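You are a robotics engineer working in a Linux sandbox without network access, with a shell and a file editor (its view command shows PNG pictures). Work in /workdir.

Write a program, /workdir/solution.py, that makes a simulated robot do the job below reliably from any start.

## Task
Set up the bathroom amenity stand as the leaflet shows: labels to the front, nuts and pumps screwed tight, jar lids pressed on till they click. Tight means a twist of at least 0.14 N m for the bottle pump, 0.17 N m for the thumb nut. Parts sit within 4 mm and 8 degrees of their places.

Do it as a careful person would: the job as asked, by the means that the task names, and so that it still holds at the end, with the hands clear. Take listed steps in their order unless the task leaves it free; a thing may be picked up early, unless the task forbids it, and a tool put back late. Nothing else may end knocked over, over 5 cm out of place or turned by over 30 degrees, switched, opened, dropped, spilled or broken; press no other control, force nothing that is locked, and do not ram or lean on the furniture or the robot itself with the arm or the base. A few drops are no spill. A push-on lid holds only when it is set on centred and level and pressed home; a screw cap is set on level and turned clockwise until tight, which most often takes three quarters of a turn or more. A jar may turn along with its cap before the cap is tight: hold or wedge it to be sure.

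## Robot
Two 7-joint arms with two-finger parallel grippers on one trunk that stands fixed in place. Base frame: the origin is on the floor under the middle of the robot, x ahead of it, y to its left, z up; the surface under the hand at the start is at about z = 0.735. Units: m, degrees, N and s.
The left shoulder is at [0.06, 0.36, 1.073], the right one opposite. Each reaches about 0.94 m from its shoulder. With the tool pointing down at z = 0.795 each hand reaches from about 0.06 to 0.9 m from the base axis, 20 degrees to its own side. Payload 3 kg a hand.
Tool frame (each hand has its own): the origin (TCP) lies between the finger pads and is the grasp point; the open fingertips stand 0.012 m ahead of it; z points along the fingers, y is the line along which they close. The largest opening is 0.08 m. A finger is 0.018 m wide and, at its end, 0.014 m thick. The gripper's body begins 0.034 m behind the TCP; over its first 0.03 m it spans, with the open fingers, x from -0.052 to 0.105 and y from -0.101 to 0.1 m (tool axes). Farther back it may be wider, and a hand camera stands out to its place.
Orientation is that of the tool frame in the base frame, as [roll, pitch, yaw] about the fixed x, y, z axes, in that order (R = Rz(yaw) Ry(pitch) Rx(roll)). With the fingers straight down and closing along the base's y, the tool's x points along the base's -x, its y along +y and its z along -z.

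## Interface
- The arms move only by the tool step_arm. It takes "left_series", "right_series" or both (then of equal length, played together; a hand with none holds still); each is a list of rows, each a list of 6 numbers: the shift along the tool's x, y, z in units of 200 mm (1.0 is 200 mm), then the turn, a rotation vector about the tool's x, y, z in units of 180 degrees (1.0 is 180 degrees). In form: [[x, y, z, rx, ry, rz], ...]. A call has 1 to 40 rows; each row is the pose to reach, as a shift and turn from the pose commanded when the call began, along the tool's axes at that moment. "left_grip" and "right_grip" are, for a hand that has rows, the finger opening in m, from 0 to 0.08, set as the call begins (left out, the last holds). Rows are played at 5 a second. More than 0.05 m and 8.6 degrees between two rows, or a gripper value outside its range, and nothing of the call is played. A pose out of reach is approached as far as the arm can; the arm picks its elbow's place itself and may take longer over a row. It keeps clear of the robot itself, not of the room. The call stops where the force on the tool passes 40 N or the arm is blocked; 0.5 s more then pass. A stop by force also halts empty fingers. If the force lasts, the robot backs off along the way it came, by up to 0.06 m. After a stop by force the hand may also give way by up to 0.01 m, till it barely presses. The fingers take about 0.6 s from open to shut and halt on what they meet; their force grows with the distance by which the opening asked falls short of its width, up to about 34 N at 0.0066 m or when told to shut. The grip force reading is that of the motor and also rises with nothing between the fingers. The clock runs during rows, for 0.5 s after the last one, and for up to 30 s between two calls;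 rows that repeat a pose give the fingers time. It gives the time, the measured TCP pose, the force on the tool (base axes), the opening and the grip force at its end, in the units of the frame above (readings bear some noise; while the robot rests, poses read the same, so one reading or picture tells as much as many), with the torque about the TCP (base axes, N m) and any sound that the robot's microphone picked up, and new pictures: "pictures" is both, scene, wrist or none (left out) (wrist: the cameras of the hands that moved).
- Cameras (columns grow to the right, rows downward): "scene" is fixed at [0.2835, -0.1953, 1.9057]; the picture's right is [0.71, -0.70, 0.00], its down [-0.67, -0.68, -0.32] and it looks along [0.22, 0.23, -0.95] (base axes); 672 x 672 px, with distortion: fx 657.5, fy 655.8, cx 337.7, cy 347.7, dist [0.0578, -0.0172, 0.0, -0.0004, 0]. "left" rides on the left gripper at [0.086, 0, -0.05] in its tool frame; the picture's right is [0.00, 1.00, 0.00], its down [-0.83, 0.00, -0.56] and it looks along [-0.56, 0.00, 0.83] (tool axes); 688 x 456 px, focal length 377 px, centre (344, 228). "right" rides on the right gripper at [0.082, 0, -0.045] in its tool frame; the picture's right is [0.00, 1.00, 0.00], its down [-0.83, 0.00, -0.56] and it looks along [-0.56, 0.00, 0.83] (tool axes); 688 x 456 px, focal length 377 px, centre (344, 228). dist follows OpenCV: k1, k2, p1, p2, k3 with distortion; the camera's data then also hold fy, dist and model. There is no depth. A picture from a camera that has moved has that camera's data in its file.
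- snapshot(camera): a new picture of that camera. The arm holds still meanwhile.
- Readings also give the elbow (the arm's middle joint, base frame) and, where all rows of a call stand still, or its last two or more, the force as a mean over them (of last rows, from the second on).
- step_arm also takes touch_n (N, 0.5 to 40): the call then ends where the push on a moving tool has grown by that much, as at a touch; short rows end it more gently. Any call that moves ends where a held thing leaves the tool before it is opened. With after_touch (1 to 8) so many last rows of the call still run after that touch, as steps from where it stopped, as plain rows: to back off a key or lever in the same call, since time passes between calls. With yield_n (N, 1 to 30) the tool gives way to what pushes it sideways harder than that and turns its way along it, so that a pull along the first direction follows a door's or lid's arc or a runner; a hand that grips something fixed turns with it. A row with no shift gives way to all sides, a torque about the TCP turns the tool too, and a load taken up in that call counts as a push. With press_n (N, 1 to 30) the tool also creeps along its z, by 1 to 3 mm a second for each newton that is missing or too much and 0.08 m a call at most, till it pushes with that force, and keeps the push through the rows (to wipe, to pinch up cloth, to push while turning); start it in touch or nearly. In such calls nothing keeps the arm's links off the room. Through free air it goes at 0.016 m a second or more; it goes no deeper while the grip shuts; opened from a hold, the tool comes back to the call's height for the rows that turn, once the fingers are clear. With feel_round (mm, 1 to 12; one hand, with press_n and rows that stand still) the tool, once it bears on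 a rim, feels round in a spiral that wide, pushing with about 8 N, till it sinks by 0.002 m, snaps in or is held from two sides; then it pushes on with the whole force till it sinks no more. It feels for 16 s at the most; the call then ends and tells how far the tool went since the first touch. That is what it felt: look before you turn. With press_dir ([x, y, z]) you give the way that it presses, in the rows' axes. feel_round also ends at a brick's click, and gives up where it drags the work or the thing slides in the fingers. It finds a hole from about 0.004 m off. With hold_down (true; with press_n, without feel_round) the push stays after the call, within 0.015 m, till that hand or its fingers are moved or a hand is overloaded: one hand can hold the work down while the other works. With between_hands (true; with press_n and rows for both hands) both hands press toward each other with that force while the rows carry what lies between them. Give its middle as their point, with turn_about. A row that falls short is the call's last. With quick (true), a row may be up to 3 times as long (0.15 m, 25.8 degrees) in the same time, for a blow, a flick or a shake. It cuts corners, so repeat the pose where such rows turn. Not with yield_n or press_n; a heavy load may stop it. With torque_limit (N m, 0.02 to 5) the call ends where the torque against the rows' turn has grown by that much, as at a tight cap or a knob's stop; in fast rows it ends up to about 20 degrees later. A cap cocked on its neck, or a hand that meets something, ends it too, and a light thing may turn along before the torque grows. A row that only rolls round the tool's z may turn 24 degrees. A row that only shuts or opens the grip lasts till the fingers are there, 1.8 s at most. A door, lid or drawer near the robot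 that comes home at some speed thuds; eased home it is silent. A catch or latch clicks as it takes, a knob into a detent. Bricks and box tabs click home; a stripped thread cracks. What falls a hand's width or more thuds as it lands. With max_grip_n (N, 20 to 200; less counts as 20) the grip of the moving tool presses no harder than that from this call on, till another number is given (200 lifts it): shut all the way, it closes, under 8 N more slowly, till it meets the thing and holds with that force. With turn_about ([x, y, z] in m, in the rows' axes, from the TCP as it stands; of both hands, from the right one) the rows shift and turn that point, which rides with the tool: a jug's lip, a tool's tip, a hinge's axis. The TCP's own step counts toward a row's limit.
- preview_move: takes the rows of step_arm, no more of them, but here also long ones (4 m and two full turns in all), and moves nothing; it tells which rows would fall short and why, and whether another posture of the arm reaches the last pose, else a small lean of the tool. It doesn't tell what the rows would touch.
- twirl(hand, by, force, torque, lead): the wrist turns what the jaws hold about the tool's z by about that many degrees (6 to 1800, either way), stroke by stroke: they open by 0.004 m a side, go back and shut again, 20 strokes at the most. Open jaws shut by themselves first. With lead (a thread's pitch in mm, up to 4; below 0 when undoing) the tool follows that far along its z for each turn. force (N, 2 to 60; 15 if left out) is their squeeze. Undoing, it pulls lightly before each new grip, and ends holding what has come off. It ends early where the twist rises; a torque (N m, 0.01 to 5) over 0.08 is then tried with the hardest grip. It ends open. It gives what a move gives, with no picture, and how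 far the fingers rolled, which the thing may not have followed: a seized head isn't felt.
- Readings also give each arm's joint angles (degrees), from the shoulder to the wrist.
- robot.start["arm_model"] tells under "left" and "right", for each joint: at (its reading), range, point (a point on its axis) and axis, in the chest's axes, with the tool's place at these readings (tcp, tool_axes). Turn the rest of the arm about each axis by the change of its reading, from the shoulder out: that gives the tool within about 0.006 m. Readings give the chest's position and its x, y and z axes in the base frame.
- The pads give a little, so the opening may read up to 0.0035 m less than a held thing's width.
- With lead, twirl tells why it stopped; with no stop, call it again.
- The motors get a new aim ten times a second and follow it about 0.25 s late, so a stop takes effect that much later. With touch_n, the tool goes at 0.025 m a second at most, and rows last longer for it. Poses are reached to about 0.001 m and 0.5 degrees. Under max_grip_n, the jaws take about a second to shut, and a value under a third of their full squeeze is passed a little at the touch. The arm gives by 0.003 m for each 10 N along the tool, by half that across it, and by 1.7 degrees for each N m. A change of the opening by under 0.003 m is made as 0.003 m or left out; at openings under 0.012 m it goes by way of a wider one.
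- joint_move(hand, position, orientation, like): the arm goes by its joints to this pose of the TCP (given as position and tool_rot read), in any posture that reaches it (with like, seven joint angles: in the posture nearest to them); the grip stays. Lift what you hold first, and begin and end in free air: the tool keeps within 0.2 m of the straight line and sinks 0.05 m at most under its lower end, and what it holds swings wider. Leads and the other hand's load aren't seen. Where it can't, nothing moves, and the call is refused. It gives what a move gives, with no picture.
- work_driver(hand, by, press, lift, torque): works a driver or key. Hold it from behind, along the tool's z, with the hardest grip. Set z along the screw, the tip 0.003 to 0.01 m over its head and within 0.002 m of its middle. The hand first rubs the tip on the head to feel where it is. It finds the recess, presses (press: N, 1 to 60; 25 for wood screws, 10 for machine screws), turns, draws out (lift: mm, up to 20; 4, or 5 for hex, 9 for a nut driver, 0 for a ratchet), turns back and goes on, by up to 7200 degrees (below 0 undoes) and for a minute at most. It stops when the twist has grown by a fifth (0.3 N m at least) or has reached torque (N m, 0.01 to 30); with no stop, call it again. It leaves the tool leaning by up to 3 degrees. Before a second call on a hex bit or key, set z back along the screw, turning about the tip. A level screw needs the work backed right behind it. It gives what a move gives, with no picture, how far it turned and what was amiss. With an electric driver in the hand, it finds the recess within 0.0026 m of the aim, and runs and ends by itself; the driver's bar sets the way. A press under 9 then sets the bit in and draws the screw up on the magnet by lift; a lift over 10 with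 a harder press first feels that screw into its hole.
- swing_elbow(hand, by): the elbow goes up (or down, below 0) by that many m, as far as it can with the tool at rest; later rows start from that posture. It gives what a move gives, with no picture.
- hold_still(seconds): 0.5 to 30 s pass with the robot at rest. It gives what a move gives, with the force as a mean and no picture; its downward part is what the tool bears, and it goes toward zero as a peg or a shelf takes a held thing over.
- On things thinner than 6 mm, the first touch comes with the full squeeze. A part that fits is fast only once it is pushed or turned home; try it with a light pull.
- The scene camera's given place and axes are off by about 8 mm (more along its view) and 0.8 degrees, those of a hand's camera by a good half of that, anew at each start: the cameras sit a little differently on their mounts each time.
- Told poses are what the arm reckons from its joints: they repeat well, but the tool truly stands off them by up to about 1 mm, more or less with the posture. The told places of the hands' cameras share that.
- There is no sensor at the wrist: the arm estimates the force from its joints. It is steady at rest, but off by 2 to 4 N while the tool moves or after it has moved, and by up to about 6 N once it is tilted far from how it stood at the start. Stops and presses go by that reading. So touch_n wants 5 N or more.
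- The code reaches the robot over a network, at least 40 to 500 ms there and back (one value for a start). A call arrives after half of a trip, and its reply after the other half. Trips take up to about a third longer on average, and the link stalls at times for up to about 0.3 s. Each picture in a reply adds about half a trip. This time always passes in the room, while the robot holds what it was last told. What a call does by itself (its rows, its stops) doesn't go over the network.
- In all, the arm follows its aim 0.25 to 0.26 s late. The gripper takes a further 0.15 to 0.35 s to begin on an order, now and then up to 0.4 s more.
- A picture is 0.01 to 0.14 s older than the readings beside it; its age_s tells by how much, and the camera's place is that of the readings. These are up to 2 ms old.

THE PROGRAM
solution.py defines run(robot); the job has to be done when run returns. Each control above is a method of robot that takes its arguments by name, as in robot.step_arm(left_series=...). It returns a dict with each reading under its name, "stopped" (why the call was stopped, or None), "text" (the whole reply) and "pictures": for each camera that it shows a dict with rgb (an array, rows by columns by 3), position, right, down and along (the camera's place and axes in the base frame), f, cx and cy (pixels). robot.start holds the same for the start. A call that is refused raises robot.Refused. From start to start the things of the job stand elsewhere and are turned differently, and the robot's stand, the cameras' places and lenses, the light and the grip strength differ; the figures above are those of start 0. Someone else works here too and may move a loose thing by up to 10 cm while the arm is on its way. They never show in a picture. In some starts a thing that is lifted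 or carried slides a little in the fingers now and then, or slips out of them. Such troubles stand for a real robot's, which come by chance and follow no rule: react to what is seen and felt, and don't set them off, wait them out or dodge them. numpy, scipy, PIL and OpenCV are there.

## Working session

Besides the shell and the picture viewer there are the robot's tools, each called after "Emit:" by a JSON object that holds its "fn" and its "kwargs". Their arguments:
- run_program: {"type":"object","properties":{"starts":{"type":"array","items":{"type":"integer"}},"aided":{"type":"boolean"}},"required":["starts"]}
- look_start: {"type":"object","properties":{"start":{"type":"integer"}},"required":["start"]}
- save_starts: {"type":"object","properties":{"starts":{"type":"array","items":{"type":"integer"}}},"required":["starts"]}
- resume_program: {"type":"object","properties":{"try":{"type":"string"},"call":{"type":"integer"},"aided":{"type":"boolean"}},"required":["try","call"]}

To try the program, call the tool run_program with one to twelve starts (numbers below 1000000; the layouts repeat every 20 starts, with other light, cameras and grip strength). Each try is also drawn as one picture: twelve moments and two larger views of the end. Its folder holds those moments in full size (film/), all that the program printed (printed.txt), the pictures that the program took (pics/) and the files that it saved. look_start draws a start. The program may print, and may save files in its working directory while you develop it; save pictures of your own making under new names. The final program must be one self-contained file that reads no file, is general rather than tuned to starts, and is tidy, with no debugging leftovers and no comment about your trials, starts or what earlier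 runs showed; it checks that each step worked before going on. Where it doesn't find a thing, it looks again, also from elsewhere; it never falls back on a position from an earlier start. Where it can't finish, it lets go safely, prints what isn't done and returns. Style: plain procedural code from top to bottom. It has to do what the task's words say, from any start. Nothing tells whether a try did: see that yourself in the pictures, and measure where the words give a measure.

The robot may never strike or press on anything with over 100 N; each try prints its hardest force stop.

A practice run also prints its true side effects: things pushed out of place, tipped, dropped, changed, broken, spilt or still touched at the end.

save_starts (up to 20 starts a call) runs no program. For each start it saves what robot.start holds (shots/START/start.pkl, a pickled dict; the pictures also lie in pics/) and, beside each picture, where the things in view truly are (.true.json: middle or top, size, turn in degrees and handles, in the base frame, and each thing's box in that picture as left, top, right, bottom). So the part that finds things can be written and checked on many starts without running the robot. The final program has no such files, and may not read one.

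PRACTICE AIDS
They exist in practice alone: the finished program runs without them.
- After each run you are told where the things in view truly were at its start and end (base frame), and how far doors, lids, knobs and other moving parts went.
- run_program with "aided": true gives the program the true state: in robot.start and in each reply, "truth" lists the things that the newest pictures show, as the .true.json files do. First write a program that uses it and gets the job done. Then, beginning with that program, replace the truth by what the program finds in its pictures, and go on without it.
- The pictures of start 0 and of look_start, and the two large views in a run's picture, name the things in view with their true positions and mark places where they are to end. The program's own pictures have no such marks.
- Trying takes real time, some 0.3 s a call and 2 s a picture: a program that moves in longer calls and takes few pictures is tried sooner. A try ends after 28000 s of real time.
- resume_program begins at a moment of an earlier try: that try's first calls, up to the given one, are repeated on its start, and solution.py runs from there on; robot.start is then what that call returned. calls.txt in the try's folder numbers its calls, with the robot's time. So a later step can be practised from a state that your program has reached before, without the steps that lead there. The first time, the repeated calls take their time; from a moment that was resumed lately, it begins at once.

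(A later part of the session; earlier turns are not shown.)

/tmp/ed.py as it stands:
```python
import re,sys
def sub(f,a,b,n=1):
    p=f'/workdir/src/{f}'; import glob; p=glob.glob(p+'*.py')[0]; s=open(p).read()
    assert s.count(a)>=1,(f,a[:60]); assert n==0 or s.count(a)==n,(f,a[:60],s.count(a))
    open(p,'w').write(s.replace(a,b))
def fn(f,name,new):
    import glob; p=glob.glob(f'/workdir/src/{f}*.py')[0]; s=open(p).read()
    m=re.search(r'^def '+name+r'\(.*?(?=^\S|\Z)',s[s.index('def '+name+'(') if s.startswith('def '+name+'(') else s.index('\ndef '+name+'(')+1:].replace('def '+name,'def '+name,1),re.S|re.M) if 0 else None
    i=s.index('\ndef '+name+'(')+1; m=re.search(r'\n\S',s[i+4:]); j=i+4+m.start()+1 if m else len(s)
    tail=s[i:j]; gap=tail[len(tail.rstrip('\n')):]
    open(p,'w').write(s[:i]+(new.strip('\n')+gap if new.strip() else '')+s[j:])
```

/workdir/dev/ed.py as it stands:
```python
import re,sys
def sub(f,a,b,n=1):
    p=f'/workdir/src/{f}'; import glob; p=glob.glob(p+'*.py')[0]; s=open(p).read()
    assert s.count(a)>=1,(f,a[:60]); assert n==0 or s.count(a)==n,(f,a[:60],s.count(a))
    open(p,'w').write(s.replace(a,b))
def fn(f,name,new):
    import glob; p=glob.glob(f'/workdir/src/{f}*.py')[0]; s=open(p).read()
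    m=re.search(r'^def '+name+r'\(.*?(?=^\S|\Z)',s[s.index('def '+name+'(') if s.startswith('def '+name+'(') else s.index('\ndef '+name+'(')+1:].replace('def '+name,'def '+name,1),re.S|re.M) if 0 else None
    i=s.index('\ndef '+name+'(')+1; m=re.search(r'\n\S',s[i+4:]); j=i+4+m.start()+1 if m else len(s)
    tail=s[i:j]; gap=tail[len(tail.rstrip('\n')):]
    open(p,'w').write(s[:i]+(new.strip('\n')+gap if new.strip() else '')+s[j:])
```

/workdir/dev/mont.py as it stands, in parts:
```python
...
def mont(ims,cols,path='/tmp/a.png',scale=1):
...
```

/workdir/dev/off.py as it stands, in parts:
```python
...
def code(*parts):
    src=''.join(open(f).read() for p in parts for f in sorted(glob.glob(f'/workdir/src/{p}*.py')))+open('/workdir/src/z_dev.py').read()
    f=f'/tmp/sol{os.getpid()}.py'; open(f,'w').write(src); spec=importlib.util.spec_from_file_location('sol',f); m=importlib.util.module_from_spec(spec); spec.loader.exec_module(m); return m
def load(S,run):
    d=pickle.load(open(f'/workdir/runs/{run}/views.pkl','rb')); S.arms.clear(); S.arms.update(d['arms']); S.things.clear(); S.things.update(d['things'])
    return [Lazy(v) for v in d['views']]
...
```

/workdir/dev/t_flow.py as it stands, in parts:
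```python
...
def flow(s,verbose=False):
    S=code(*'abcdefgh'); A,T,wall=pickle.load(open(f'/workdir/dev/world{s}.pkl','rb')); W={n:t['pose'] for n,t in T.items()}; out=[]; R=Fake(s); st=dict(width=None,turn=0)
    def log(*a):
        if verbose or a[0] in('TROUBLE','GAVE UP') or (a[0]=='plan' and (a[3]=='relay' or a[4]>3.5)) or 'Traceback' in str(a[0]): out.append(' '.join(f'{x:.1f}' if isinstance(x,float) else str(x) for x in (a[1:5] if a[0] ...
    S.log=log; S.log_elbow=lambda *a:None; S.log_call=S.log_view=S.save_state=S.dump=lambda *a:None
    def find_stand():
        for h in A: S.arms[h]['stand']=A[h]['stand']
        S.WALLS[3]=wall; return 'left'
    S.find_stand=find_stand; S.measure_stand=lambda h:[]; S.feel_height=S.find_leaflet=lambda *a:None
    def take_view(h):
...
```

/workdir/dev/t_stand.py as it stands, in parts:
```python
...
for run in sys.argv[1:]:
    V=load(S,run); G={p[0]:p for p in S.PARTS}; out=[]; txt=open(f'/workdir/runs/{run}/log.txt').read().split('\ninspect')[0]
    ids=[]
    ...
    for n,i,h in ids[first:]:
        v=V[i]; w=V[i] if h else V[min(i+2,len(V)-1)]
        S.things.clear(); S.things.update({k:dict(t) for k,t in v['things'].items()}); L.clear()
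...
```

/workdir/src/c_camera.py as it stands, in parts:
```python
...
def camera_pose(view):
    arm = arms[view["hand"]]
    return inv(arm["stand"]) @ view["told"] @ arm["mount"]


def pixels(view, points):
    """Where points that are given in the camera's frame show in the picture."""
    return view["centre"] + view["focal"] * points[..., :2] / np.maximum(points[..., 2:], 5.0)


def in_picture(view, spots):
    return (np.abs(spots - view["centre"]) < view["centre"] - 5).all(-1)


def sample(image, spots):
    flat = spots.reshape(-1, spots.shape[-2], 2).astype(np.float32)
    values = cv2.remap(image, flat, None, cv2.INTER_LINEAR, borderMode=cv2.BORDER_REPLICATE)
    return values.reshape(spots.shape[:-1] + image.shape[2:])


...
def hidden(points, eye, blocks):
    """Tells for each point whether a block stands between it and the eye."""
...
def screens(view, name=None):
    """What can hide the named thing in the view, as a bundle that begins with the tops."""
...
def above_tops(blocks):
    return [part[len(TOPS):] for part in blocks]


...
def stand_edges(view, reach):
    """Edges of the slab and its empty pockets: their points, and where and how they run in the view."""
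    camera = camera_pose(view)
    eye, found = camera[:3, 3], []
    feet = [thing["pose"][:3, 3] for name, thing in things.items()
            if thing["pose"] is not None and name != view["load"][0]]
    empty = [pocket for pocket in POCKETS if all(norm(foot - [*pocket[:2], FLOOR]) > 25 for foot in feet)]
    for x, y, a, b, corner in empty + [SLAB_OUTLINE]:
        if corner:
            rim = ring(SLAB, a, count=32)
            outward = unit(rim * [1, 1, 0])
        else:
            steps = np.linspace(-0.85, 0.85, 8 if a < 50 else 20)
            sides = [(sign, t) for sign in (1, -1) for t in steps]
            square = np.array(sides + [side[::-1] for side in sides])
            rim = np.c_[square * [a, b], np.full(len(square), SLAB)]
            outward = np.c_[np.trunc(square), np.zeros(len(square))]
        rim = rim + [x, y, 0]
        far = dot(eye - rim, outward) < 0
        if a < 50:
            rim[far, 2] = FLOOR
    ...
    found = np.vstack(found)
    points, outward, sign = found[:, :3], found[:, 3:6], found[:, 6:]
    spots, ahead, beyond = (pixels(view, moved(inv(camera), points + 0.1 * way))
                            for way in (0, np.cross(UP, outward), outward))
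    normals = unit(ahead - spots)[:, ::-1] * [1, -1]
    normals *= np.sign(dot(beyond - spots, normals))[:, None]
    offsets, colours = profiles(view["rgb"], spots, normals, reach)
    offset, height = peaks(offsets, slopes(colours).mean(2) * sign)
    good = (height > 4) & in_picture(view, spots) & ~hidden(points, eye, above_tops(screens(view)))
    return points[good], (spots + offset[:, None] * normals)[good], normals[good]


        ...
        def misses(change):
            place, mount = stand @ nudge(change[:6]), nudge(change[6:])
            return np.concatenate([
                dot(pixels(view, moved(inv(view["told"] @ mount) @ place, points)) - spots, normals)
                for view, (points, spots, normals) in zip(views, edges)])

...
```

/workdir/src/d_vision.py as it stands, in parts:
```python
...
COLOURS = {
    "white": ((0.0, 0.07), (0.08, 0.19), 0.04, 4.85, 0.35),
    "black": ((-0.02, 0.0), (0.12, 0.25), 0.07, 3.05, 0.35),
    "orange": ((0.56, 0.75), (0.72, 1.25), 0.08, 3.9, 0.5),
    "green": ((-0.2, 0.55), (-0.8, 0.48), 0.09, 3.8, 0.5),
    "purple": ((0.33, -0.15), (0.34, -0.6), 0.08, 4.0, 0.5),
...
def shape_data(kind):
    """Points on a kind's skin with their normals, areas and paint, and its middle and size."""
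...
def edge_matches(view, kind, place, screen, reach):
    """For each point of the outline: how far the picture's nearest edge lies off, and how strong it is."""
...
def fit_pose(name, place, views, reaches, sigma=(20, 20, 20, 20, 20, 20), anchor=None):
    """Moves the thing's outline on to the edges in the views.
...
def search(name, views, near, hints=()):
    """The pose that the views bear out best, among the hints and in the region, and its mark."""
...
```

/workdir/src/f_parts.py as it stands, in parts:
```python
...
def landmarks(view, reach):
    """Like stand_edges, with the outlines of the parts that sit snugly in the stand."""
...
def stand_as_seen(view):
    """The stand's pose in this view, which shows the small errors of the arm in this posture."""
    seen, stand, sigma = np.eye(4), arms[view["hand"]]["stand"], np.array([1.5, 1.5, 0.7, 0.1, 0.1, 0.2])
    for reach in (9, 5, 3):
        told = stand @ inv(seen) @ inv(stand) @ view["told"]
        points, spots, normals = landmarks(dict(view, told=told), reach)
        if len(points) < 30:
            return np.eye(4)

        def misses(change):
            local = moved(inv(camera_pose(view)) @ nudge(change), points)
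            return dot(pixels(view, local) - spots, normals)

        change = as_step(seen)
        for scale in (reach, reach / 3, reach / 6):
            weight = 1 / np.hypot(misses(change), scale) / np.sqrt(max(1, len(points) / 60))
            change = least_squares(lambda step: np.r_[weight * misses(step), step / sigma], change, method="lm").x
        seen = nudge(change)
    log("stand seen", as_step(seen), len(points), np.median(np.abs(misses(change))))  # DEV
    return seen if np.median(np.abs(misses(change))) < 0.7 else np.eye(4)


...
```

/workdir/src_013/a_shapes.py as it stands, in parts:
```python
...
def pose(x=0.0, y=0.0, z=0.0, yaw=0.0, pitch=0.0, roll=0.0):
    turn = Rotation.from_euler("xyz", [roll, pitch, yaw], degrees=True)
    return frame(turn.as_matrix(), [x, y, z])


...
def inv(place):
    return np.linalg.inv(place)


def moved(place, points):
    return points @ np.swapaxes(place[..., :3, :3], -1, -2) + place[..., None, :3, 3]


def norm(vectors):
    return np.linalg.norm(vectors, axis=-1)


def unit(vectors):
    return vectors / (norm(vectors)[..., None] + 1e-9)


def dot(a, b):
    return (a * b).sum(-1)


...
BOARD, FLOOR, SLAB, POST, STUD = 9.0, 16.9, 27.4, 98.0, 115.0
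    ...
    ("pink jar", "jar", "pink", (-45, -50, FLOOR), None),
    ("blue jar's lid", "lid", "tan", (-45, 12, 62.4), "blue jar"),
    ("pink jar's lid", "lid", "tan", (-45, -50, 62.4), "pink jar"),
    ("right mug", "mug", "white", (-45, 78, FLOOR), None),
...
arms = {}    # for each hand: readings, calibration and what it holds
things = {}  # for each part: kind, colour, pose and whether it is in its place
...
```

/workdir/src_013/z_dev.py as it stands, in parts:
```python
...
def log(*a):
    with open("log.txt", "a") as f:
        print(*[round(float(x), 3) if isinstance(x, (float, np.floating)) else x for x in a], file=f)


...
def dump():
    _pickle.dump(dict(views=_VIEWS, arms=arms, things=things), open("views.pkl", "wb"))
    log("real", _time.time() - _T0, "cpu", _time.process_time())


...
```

```bash
cd /workdir; sed -i "s/v=V\[i\]; w=V\[i\] if h else V\[min(i+2,len(V)-1)\]/v=V[i]; v['rgb']/" dev/t_stand.py; OMP_NUM_THREADS=1 python dev/t_stand.py 013_start122 013_start135 013_start138
```

```text
013_start122 0.12 
  sign         r*(0.1 0.3 0.02 n106 m0.3) r(0.2 0.1 -0.06 n120 m0.3) r(0.1 0.2 -0.01 n160 m0.4) 
  blue jar     r*(0.2 -0.3 -0.08 n111 m0.4) r(0.2 -0.2 -0.06 n207 m0.5) r(0.3 -0.1 -0.03 n166 m0.2) 
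  pink jar     r*(0.3 -0.5 -0.15 n72 m0.3) r(0.5 -0.3 0.04 n233 m0.5) r(0.2 0.3 0.00 n238 m0.4) 
  blue jar's l r*(0.2 -0.1 0.16 n295 m0.3) r(0.5 -0.1 0.10 n254 m0.3) r(0.2 -0.2 0.07 n319 m0.3) r(0.2 0.0 -0.04 n328 m0.3) r(0.5 -0.3 0.04 n290 m0.2) 
  pink jar's l r*(0.7 -0.2 -0.07 n169 m0.3) r(0.0 0.0 0.00 n259 m0.7) r(0.3 0.2 -0.01 n312 m0.5) r(0.6 0.2 0.02 n227 m0.6) r(0.4 0.2 -0.02 n311 m0.5) 
  right mug    r*(1.3 0.2 0.10 n200 m0.5) r(1.0 0.3 0.04 n233 m0.6) r(0.9 -0.2 0.04 n363 m0.6) 
  left mug     r*(1.1 0.3 -0.21 n76 m0.3) r(1.2 -1.0 -0.18 n215 m0.5) r(1.4 -0.0 -0.16 n286 m0.4) 
  soap dish    r*(0.0 0.0 0.00 n0 m0.0) r(1.0 -0.5 -0.03 n34 m0.2) r(0.9 0.7 0.10 n197 m0.4) 
  soap         r*(0.0 0.0 0.00 n134 m0.9) r(0.0 0.0 0.00 n203 m1.2) r(0.6 -0.4 -0.16 n284 m0.6) r(0.9 0.3 -0.04 n305 m0.5) r(0.0 0.0 0.00 n298 m0.7) r(0.0 0.0 0.00 n324 m1.0) r(0.8 -0.3 -0.11 n280 m0.6)
013_start135 0.1 
  sign         r*(-0.3 0.5 0.07 n126 m0.2) r*(0.1 0.7 0.05 n162 m0.2) r*(0.0 1.0 0.06 n129 m0.2) r(0.1 0.4 0.02 n154 m0.2) r(-0.1 0.1 0.04 n154 m0.4) 
  blue jar     r*(0.1 0.4 -0.00 n130 m0.2) r(0.4 0.4 -0.00 n209 m0.3) r(0.5 0.7 0.08 n179 m0.3) 
  pink jar     r*(0.7 0.5 0.00 n97 m0.5) r(0.9 0.4 0.03 n228 m0.6) r(0.3 1.0 0.04 n236 m0.6) 
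  blue jar's l r*(-0.2 -0.2 -0.04 n235 m0.6) r*(0.7 0.6 -0.12 n378 m0.5) r*(-0.1 0.1 -0.05 n285 m0.5) r(-0.1 -0.0 -0.05 n359 m0.3) r(0.3 0.2 0.02 n292 m0.3) r(0.2 0.3 -0.01 n364 m0.4) r(0.4 0.1 0.02 n239 m0.3) 
  pink jar's l r*(0.4 0.7 -0.00 n190 m0.4) r(0.0 0.0 0.00 n255 m0.8) r(-0.0 0.8 0.02 n284 m0.4) r(0.9 0.1 -0.08 n344 m0.6) r(0.3 0.6 0.03 n268 m0.4) 
  right mug    r*(0.9 0.8 0.14 n193 m0.4) r(1.2 1.0 0.05 n202 m0.5) r(1.3 0.1 0.04 n364 m0.6) 
  left mug     r*(0.9 0.1 -0.19 n47 m0.3) r(1.0 -0.8 -0.25 n179 m0.6) r(1.6 -0.1 -0.03 n302 m0.5) 
  soap dish    r*(0.0 0.0 0.00 n0 m0.0) r(0.4 -0.3 0.18 n44 m0.2) r(1.0 -0.1 -0.09 n206 m0.5) r(1.1 0.6 -0.00 n281 m0.6) r*(0.0 0.0 0.00 n0 m0.0) r*(0.0 0.0 0.00 n0 m0.0) r(0.9 -0.1 -0.01 n30 m0.2) r(0.7 0.5 -0.14 n204 m0.6) r(0.8 0.7 0.00 n268 m0.7) 
  soap         r*(0.0 0.0 0.00 n178 m0.9) r(0.0 0.0 0.00 n267 m0.9) r(0.4 0.7 -0.10 n271 m0.4) r(0.1 0.5 -0.18 n300 m0.5) r(0.5 0.7 -0.13 n309 m0.4) r*(0.0 0.0 0.00 n205 m1.1) r(0.0 0.0 0.00 n279 m1.0) r(0.3 1.0 0.05 n279 m0.5)
013_start138 0.09 
  sign         r*(0.3 0.0 -0.05 n96 m0.2) r(0.6 0.2 -0.13 n102 m0.2) r(0.0 -0.1 -0.02 n166 m0.4) 
  blue jar     r*(0.3 -0.4 -0.06 n111 m0.1) r(0.7 -0.3 -0.06 n217 m0.4) r(0.3 0.6 -0.05 n159 m0.4) 
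  pink jar     r*(1.0 -0.2 -0.04 n82 m0.3) r(1.0 0.1 0.05 n240 m0.4) r(0.3 -0.0 -0.14 n287 m0.5) 
  blue jar's l r*(0.2 -0.4 -0.26 n220 m0.6) r(0.1 0.0 -0.23 n287 m0.6) r(0.4 0.1 -0.03 n288 m0.5) r(0.4 -0.4 -0.19 n332 m0.5) r(0.6 0.3 -0.07 n288 m0.5) 
  pink jar's l r*(0.9 0.2 -0.15 n168 m0.4) r(1.2 0.2 -0.01 n272 m0.5) r(0.2 -0.0 -0.10 n310 m0.4) r(1.2 0.4 0.04 n217 m0.6) r(0.5 0.2 -0.06 n322 m0.4) 
  right mug    r*(1.3 0.9 0.04 n202 m0.5) r(1.4 0.9 -0.03 n213 m0.5) r(1.4 0.2 -0.14 n359 m0.5) 
  left mug     r*(0.5 0.7 0.08 n93 m0.5) r(0.6 -0.0 -0.03 n239 m0.6) r(0.0 0.0 0.00 n296 m0.7) 
  soap dish    l*(0.3 0.1 0.17 n52 m0.4) l*(-0.1 0.2 0.02 n57 m0.3) l*(-0.2 0.3 0.09 n56 m0.3) l(0.1 0.2 0.01 n67 m0.3) l(0.8 0.4 -0.00 n252 m0.4) r*(0.0 0.0 0.00 n0 m0.0) r*(0.0 0.0 0.00 n0 m0.0) r*(0.0 0.0 0.00 n0 m0.0) r(1.0 -0.9 -0.27 n38 m0.5) r(0.5 1.2 0.06 n222 m0.4) r*(0.0 0.0 0.00 n0 m0.0) r*(0.0 0.0 0.00 n0 m0.0) r(1.2 -1.1 -0.14 n47 m0.3) r(0.7 0.8 -0.14 n205 m0.5) r*(-0.4 0.7 0.07 n33 m0.5) r*(-0.3 0.7 0.05 n32 m0.6) r(-0.1 0.7 -0.02 n60 m0.2) r(0.3 0.0 0.02 n205 m0.6) r*(0.0 0.0 0.00 n0 m0.0) r*(0.0 0.0 0.00 n0 m0.0) r*(0.0 0.0 0.00 n0 m0.0) r*(0.0 0.0 0.00 n0 m0.0) r*(0.0 0.0 0.00 n0 m0.0) r(1.6 -0.2 -0.02 n61 m0.6) r(1.0 1.2 0.13 n219 m0.4) r(1.4 0.3 -0.09 n239 m0.5) r*(0.3 0.7 -0.02 n31 m0.6)
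```

```bash
cd /workdir; cat > /tmp/t.py <<'E'
import re,glob,numpy as np,collections
D=collections.defaultdict(list)
for f in glob.glob('/workdir/runs/01[23]*/log.txt'):
    L=open(f).read().split('\ninspect')[0].split('\n'); last={}
    for i,l in enumerate(L):
        m=re.match(r'located (.*?) [\d.]+ \w+ \d+ \[(.*?)\]',l)
        if m:
            p=np.array(m[2].split(),float); s=[np.array(re.search(r'\[(.*?)\]',x)[1].split(),float) for x in L[i+1:i+6] if x.startswith('stand seen')]
            if s: last[m[1]]=np.r_[p[:3],np.mean(s,0)[:3]]
    for k,v in last.items(): D[k].append(v)
for k,v in D.items(): v=np.array(v); print(k.ljust(20),len(v),np.median(v[:,:3],0).round(2),np.median(v[:,3:],0).round(2),np.median(v[:,:3]-v[:,3:],0).round(2),np.std(v[:,:3]-v[:,3:],0).round(2))
E
python /tmp/t.py
```

```text
shampoo bottle       6 [ 44.91 106.98  16.92] [-0.02 -0.02  0.06] [ 45.04 107.03  16.93] [0.32 0.36 0.18]
shower gel bottle    7 [44.62 42.33 16.86] [-0.01 -0.12  0.03] [44.9  42.22 16.93] [0.52 0.54 0.15]
body lotion bottle   7 [ 45.32 -22.99  16.94] [ 0.1  -0.02 -0.02] [ 45.3  -22.92  16.96] [0.13 0.27 0.07]
locking bar          7 [45.29 41.98 97.64] [ 0.04 -0.02 -0.15] [45.27 41.86 97.83] [0.39 0.49 0.1 ]
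left thumb nut       7 [ 44.76 156.99 105.02] [-0.11  0.24 -0.04] [ 44.98 156.95 105.08] [0.2  0.24 0.28]
right thumb nut      7 [ 45.48 -73.23 104.94] [ 0.26 -0.07 -0.14] [ 45.17 -73.12 105.04] [0.11 0.15 0.31]
shampoo pump         7 [ 45.05 106.81 106.92] [ 0.03 -0.21 -0.06] [ 45.06 107.04 106.98] [0.48 0.41 0.37]
shower gel pump      7 [ 44.99  41.92 106.88] [-0.12 -0.09 -0.18] [ 45.12  42.   107.11] [0.16 0.14 0.17]
body lotion pump     7 [ 45.26 -23.04 106.93] [ 0.01  0.06 -0.14] [ 45.1  -23.08 107.02] [0.18 0.1  0.32]
sign                 7 [  45.37 -137.73   16.6 ] [ 0.02  0.22 -0.27] [  45.18 -138.01   16.9 ] [0.29 0.6  0.42]
blue jar             7 [-44.53  11.58  16.91] [ 0.21 -0.24  0.22] [-44.69  11.9   16.72] [0.18 0.38 0.1 ]
pink jar             7 [-45.36 -50.17  16.9 ] [-0.13  0.07  0.13] [-45.16 -50.34  16.76] [0.3  0.44 0.11]
blue jar's lid       7 [-44.09  12.25  62.93] [0.26 0.06 0.15] [-44.32  12.17  62.88] [0.15 0.41 0.65]
pink jar's lid       7 [-44.8  -49.75  63.03] [ 0.14 -0.05  0.18] [-44.94 -49.87  62.83] [0.3  0.54 0.46]
right mug            6 [-44.58  78.02  16.94] [ 0.49 -0.05  0.26] [-44.94  78.06  16.68] [0.46 0.45 0.18]
left mug             3 [-45.11 147.92  17.08] [ 3.09  0.07 -0.58] [-47.71 147.85  17.68] [0.69 0.45 0.05]
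soap dish            6 [ -45.27 -132.05   16.84] [ 0.55  0.28 -0.05] [ -46.29 -132.51   16.57] [2.2  0.83 0.46]
soap                 6 [ -45.21 -131.77   25.22] [ 0.08  2.33 -0.42] [ -45.3  -133.74   25.65] [1.35 1.6  0.53]
```

```bash
cd /workdir; cat > /tmp/e.py <<'E'
import sys; sys.path.insert(0,'/workdir/dev')
from ed import *
sub('c','''    eye, found = camera[:3, 3], []
    feet''','''    eye, found = camera[:3, 3], []
    density = int(np.clip((240 / (eye[2] - SLAB)) ** 2, 1, 6))
    feet''')
sub('c','''8 if a < 50 else 20)''','''density * (8 if a < 50 else 20))''')
sub('f','''np.median(np.abs(misses(change))) < 0.7 else''','''np.median(np.abs(misses(change))) < 1.3 else''')
sub('a','''(-45, 12, 62.4)''','''(-45, 12, 62.8)''')
sub('a','''(-45, -50, 62.4)''','''(-45, -50, 62.8)''')
E
python /tmp/e.py; sed -i 's/S.things.update({k:dict(t) for k,t in v\[.things.\].items()}); L/S.things.update({k:dict(t,goal=S.pose(*G[k][3])) for k,t in v["things"].items()}); L/' dev/t_stand.py; OMP_NUM_THREADS=1 python dev/t_stand.py 013_start122 013_start123 013_start130 013_start135 013_start136 013_start138 | grep "mug\|dish\|013" | cut -c1-330
```

```text
013_start122 0.12 
  right mug    r*(1.3 0.2 0.09 n212 m0.4) r(1.1 0.3 0.07 n233 m0.5) r(0.9 -0.2 0.02 n364 m0.5) 
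  left mug     r*(1.1 0.3 -0.22 n85 m0.2) r(1.2 -1.0 -0.19 n226 m0.5) r(1.3 -0.0 -0.17 n286 m0.4) 
  soap dish    r*(0.0 0.0 0.00 n0 m0.0) r(1.0 -0.5 -0.04 n58 m0.1) r(0.9 0.7 0.09 n198 m0.4) 
013_start123 0.1 
  right mug    r*(0.3 0.7 0.07 n225 m0.6) r(0.5 0.6 -0.02 n216 m0.7) r(0.3 -0.2 -0.19 n357 m0.5) 
  left mug     r*(0.3 0.1 0.01 n148 m0.2) r(0.5 0.1 -0.00 n138 m0.3) r(0.5 0.2 -0.23 n343 m0.6) 
  soap dish    r*(0.0 0.0 0.00 n0 m0.0) r*(0.0 0.0 0.00 n0 m0.0) r*(0.0 0.0 0.00 n0 m0.0) r*(0.0 0.0 0.00 n0 m0.0) r(0.7 -1.3 -0.21 n42 m0.3) r(0.5 0.3 -0.09 n256 m0.5) 
013_start130 0.1 
  right mug    r*(0.0 0.0 0.00 n0 m0.0) l*(0.0 0.0 0.00 n0 m0.0) r*(-0.8 -0.5 0.10 n238 m0.4) r(-0.5 -0.4 -0.04 n220 m0.6) r(-0.2 -0.3 -0.02 n348 m0.3) 
  left mug     r*(-1.0 -0.5 -0.05 n172 m0.3) r(-1.1 -0.7 -0.14 n165 m0.2) r(-0.2 -0.3 -0.08 n359 m0.3) 
  soap dish    l*(-0.2 0.2 0.07 n99 m0.4) l(0.2 0.2 0.01 n138 m0.2) l(0.4 -0.4 -0.20 n177 m0.5) 
013_start135 0.1 
  right mug    r*(1.0 0.9 0.15 n206 m0.4) r(1.2 1.0 0.06 n219 m0.4) r(1.3 0.1 0.03 n363 m0.5) 
  left mug     r*(0.9 0.1 -0.21 n48 m0.3) r(1.0 -0.8 -0.25 n179 m0.6) r(1.6 -0.1 -0.05 n302 m0.4) 
  soap dish    r*(0.0 0.0 0.00 n0 m0.0) r(0.4 -0.2 0.17 n53 m0.2) r(1.1 -0.2 -0.08 n206 m0.4) r(1.1 0.5 -0.00 n278 m0.5) r*(0.0 0.0 0.00 n0 m0.0) r*(0.0 0.0 0.00 n0 m0.0) r(1.0 -0.0 -0.06 n37 m0.2) r(0.8 0.4 -0.11 n207 m0.5) r(0.8 0.6 -0.00 n265 m0.5) 
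013_start136 0.12 
  right mug    r*(0.9 0.0 0.10 n217 m0.4) r(1.0 0.4 0.06 n208 m0.5) r(0.6 -0.4 -0.03 n355 m0.5) 
  left mug     r*(1.1 -0.3 0.13 n200 m0.2) r(1.0 -0.4 -0.08 n201 m0.3) r(1.3 -0.4 0.10 n344 m0.5) 
  soap dish    l*(-0.4 0.4 0.16 n128 m0.7) l*(-0.2 0.2 0.18 n125 m0.6) l*(-0.5 -0.0 0.23 n115 m0.6) l(-0.2 -0.3 0.10 n106 m0.6) l(1.1 0.4 -0.08 n223 m0.5) 
013_start138 0.1 
  right mug    r*(1.4 1.0 0.06 n214 m0.5) r(1.5 1.0 -0.02 n213 m0.7) r(1.3 0.2 -0.16 n358 m0.4) 
  left mug     r*(0.4 0.7 0.02 n108 m0.3) r(0.6 -0.0 -0.03 n250 m0.6) r(0.4 0.1 -0.14 n296 m0.7) 
  soap dish    l*(0.4 -0.2 0.15 n110 m0.7) l*(-0.1 0.1 0.10 n88 m0.2) l*(-0.1 0.3 0.16 n82 m0.3) l(-0.1 0.3 -0.02 n87 m0.2) l(0.7 0.4 -0.01 n252 m0.4) r*(0.0 0.0 0.00 n0 m0.0) r*(0.0 0.0 0.00 n0 m0.0) r*(0.0 0.0 0.00 n0 m0.0) r(1.1 -0.9 -0.26 n53 m0.4) r(0.5 1.2 0.07 n223 m0.5) r*(0.0 0.0 0.00 n0 m0.0) r*(0.0 0.0 0.00 n0 m0.0) r
```

```bash
cd /workdir; cat > /tmp/e.py <<'E'
import sys; sys.path.insert(0,'/workdir/dev')
from ed import *
sub('c','''    good = (height > 4) & in_picture(view, spots) & ~hidden(points, eye, above_tops(screens(view)))
''','''    good = (height > np.minimum(1 + colours.mean((1, 2)) / 25, 4)) & in_picture(view, spots) \\
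        & ~hidden(points, eye, above_tops(screens(view)))
''')
E
python /tmp/e.py; cat > /tmp/t.py <<'E'
import sys; sys.path.insert(0,'/workdir/dev')
from off import *
S=code(*'abcdef'); L=[]; S.log=lambda *a:L.append(a); G={p[0]:p for p in S.PARTS}
ims=[]
for run,i in (('122',166),('123',151),('135',161),('138',156)):
    V=load(S,'013_start'+run); v=V[i]; v['rgb']; st=pickle.load(open(f'/workdir/runs/013_start{run}/state_09.pkl','rb'))
    for h in S.arms: S.arms[h]['stand']=st['arms'][h]['stand']
    S.things.clear(); S.things.update({k:dict(t,goal=S.pose(*G[k][3])) for k,t in v['things'].items()})
    im=(255*(v['raw']/255.)**.6).astype(np.uint8); P,sp,N=S.landmarks(v,9); L.clear(); s=S.stand_as_seen(v); print(run,len(P),L)
    for u in sp: cv2.circle(im,(int(round(u[0])),int(round(u[1]))),1,(255,0,0),-1)
    for u in S.pixels(v,S.moved(S.inv(S.camera_pose(v))@s,P)): cv2.circle(im,(int(round(u[0])),int(round(u[1]))),0,(0,255,0),1)
    ims.append(im[:380,40:640])
mont(ims,2)
E
python /tmp/t.py
```

```text
122 48 [('stand seen', array([ 1.33, -0.01, -0.08,  0.13, -0.11, -0.12]), 42, np.float64(0.23899032856552416))]
123 74 [('stand seen', array([ 0.37,  2.89,  0.68,  0.09, -0.11, -0.11]), 83, np.float64(0.7318441067718007))]
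135 30 [('stand seen', array([-1.29,  3.13,  0.47, -0.09,  0.04,  0.35]), 48, np.float64(0.6114782422048308))]
138 118 [('stand seen', array([-0.62,  0.31,  0.97, -0.19,  0.05,  0.07]), 108, np.float64(0.8495165172940577))]
```

View /tmp/a.png

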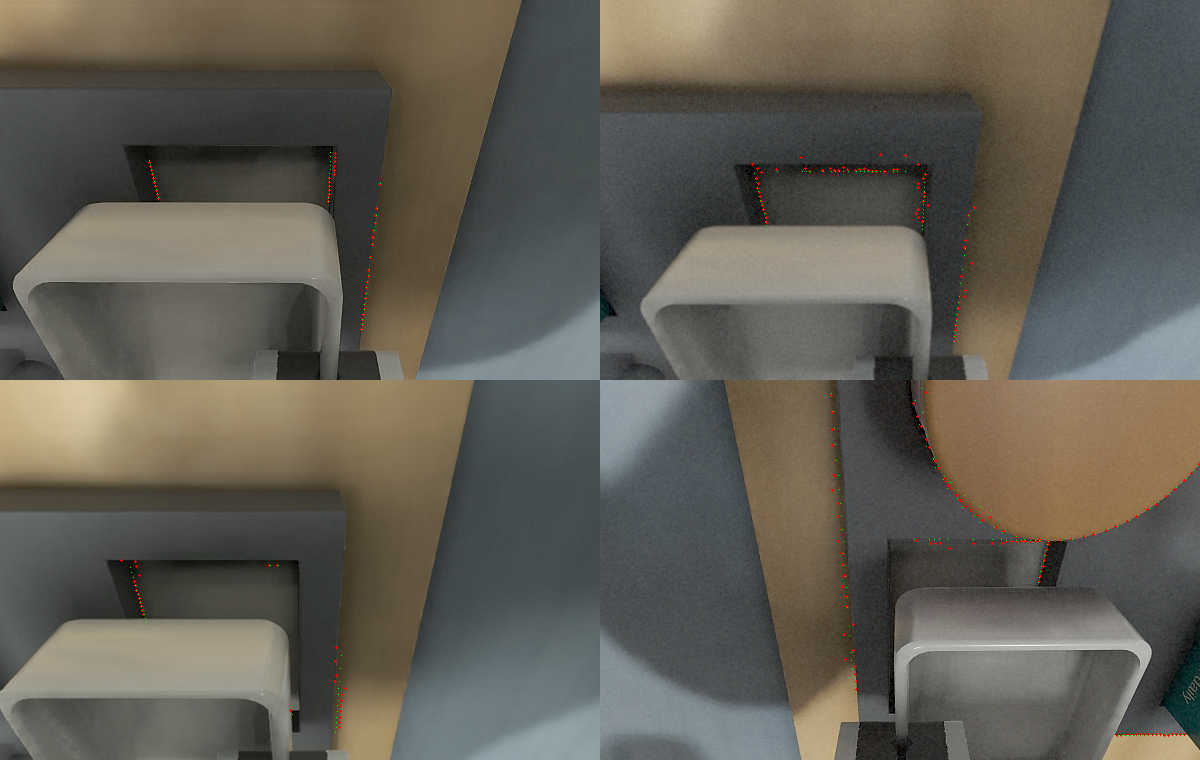

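```bash
cd /workdir; cat > /tmp/e.py <<'E'
import sys; sys.path.insert(0,'/workdir/dev')
from ed import *
sub('c','''    good = (height > np.minimum(1 + colours.mean((1, 2)) / 25, 4)) & in_picture(view, spots) \\
        & ~hidden(points, eye, above_tops(screens(view)))
''','''    good = (height > 4) & in_picture(view, spots) & ~hidden(points, eye, above_tops(screens(view)))
''')
E
python /tmp/e.py; cat > dev/t_col.py <<'E'
"""collect colour samples of the parts from the located / before-grasp views -> /tmp/col.pkl"""
from off import *
import re,collections
S=code(*'abcdef'); S.log=lambda *a:None; G={p[0]:p for p in S.PARTS}; D=collections.defaultdict(list)
for run in sys.argv[2:]:
    V=load(S,run); txt=open(f'/workdir/runs/{run}/log.txt').read().split('\ninspect')[0]; seen=collections.Counter()
    for m in re.finditer(r'^before grasp (.*?) [\d.]+ .* view (\d+)|^located (.*?) [\d.]+ \w+ \d+ \[.* views \[.* (\d+)\]',txt,re.M):
        n,i=m[1] or m[3],int(m[2] or m[4]); v=V[i]; seen[n]+=1
        if seen[n]>5 or i+1>=len(V): continue
        S.things.clear(); S.things.update({k:dict(t,colour=G[k][2]) for k,t in V[i if m[1] else i+1]['things'].items()}); t=S.things[n]
        if t['pose'] is None: continue
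        p=S.fit_pose(n,t['pose'],[v],(9,6,4,3,2),(3,3,.5,.3,.3,1)); e=S.edge_matches(v,t['kind'],p,S.screens(v,n),3)
        if e is None or np.mean(abs(e['offset'])<1.3)<.55: continue
        d=S.shape_data(t['kind']); cam=S.camera_pose(v); skin=S.moved(p,d['points']); sp=S.pixels(v,S.moved(S.inv(cam),skin))
        w=(S.dot(d['normals']@p[:3,:3].T,S.unit(cam[:3,3]-skin))>.45)&~d['white']&S.in_picture(v,sp)&~S.hidden(skin,cam[:3,3],S.screens(v,n))
        if w.sum()>8: D[t['colour']].append((run,i,np.log(S.sample(v['rgb'],sp[w])*S.arms[v['hand']]['gain']+6)))
        v.pop('rgb',0)
pickle.dump(dict(D),open(sys.argv[1],'wb'))
E
export OMP_NUM_THREADS=1; (python dev/t_col.py /tmp/col1.pkl $(cd runs; ls -d 012*) & python dev/t_col.py /tmp/col2.pkl 013_start{122,123,130,135,136,138,139} 011_start{101,114,121,134}; wait); cat > /tmp/c.py <<'E'
import sys; sys.path.insert(0,'/workdir/dev')
from off import *
S=code(*'abcd'); D={}
for f in('/tmp/col1.pkl','/tmp/col2.pkl'):
    for k,v in pickle.load(open(f,'rb')).items(): D.setdefault(k,[]).extend(v)
def probs(level):
    tint,light,odds=level[:,:2]-level[:,1:],level.mean(1),{}
    for name,one,two,width,mean,spread in ([(k,*v) for k,v in S.COLOURS.items()] if isinstance(S.COLOURS,dict) else S.COLOURS):
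        way=np.subtract(two,one); off=tint-one-np.clip((tint-one)@way/(way@way),0,1)[...,None]*way
        sq=S.dot(off,off)/width**2+((light-mean)/spread)**2; odds[name]=odds.get(name,0)+(1+sq/6)**-4.5/(width*(S.norm(way)+2.5*width)*spread)
    tot=sum(odds.values())+.05; odds['metal']=odds['white']+odds['slate']+odds['black']; return {k:v/tot for k,v in odds.items()}
for k,v in D.items():
    r=sorted((probs(L)[k].mean(),run[-3:],i,np.median(np.c_[L[:,:2]-L[:,1:],L.mean(1)],0).round(2).tolist(),max((p.mean(),n) for n,p in probs(L).items() if n not in(k,'metal'))[1]) for run,i,L in v)
    print(k,len(r),np.percentile([x[0] for x in r],[5,25,50]).round(2)); [print('     ',round(x[0],2),*x[1:]) for x in r[:4] if x[0]<.45]
E
python /tmp/c.py
```

```text
Traceback (most recent call last):
  File "/workdir/dev/t_col.py", line 6, in <module>
    V=load(S,run); txt=open(f'/workdir/runs/{run}/log.txt').read().split('\ninspect')[0]; seen=collections.Counter()
  File "/workdir/dev/off.py", line 9, in load
    d=pickle.load(open(f'/workdir/runs/{run}/views.pkl','rb')); S.arms.clear(); S.arms.update(d['arms']); S.things.clear(); S.things.update(d['things'])
                  ~~~~^^^^^^^^^^^^^^^^^^^^^^^^^^^^^^^^^^^^^^^
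FileNotFoundError: [Errno 2] No such file or directory: '/workdir/runs/012_start109/views.pkl'
Traceback (most recent call last):
  File "/tmp/c.py", line 5, in <module>
    for k,v in pickle.load(open(f,'rb')).items(): D.setdefault(k,[]).extend(v)
                           ~~~~^^^^^^^^
FileNotFoundError: [Errno 2] No such file or directory: '/tmp/col1.pkl'
```

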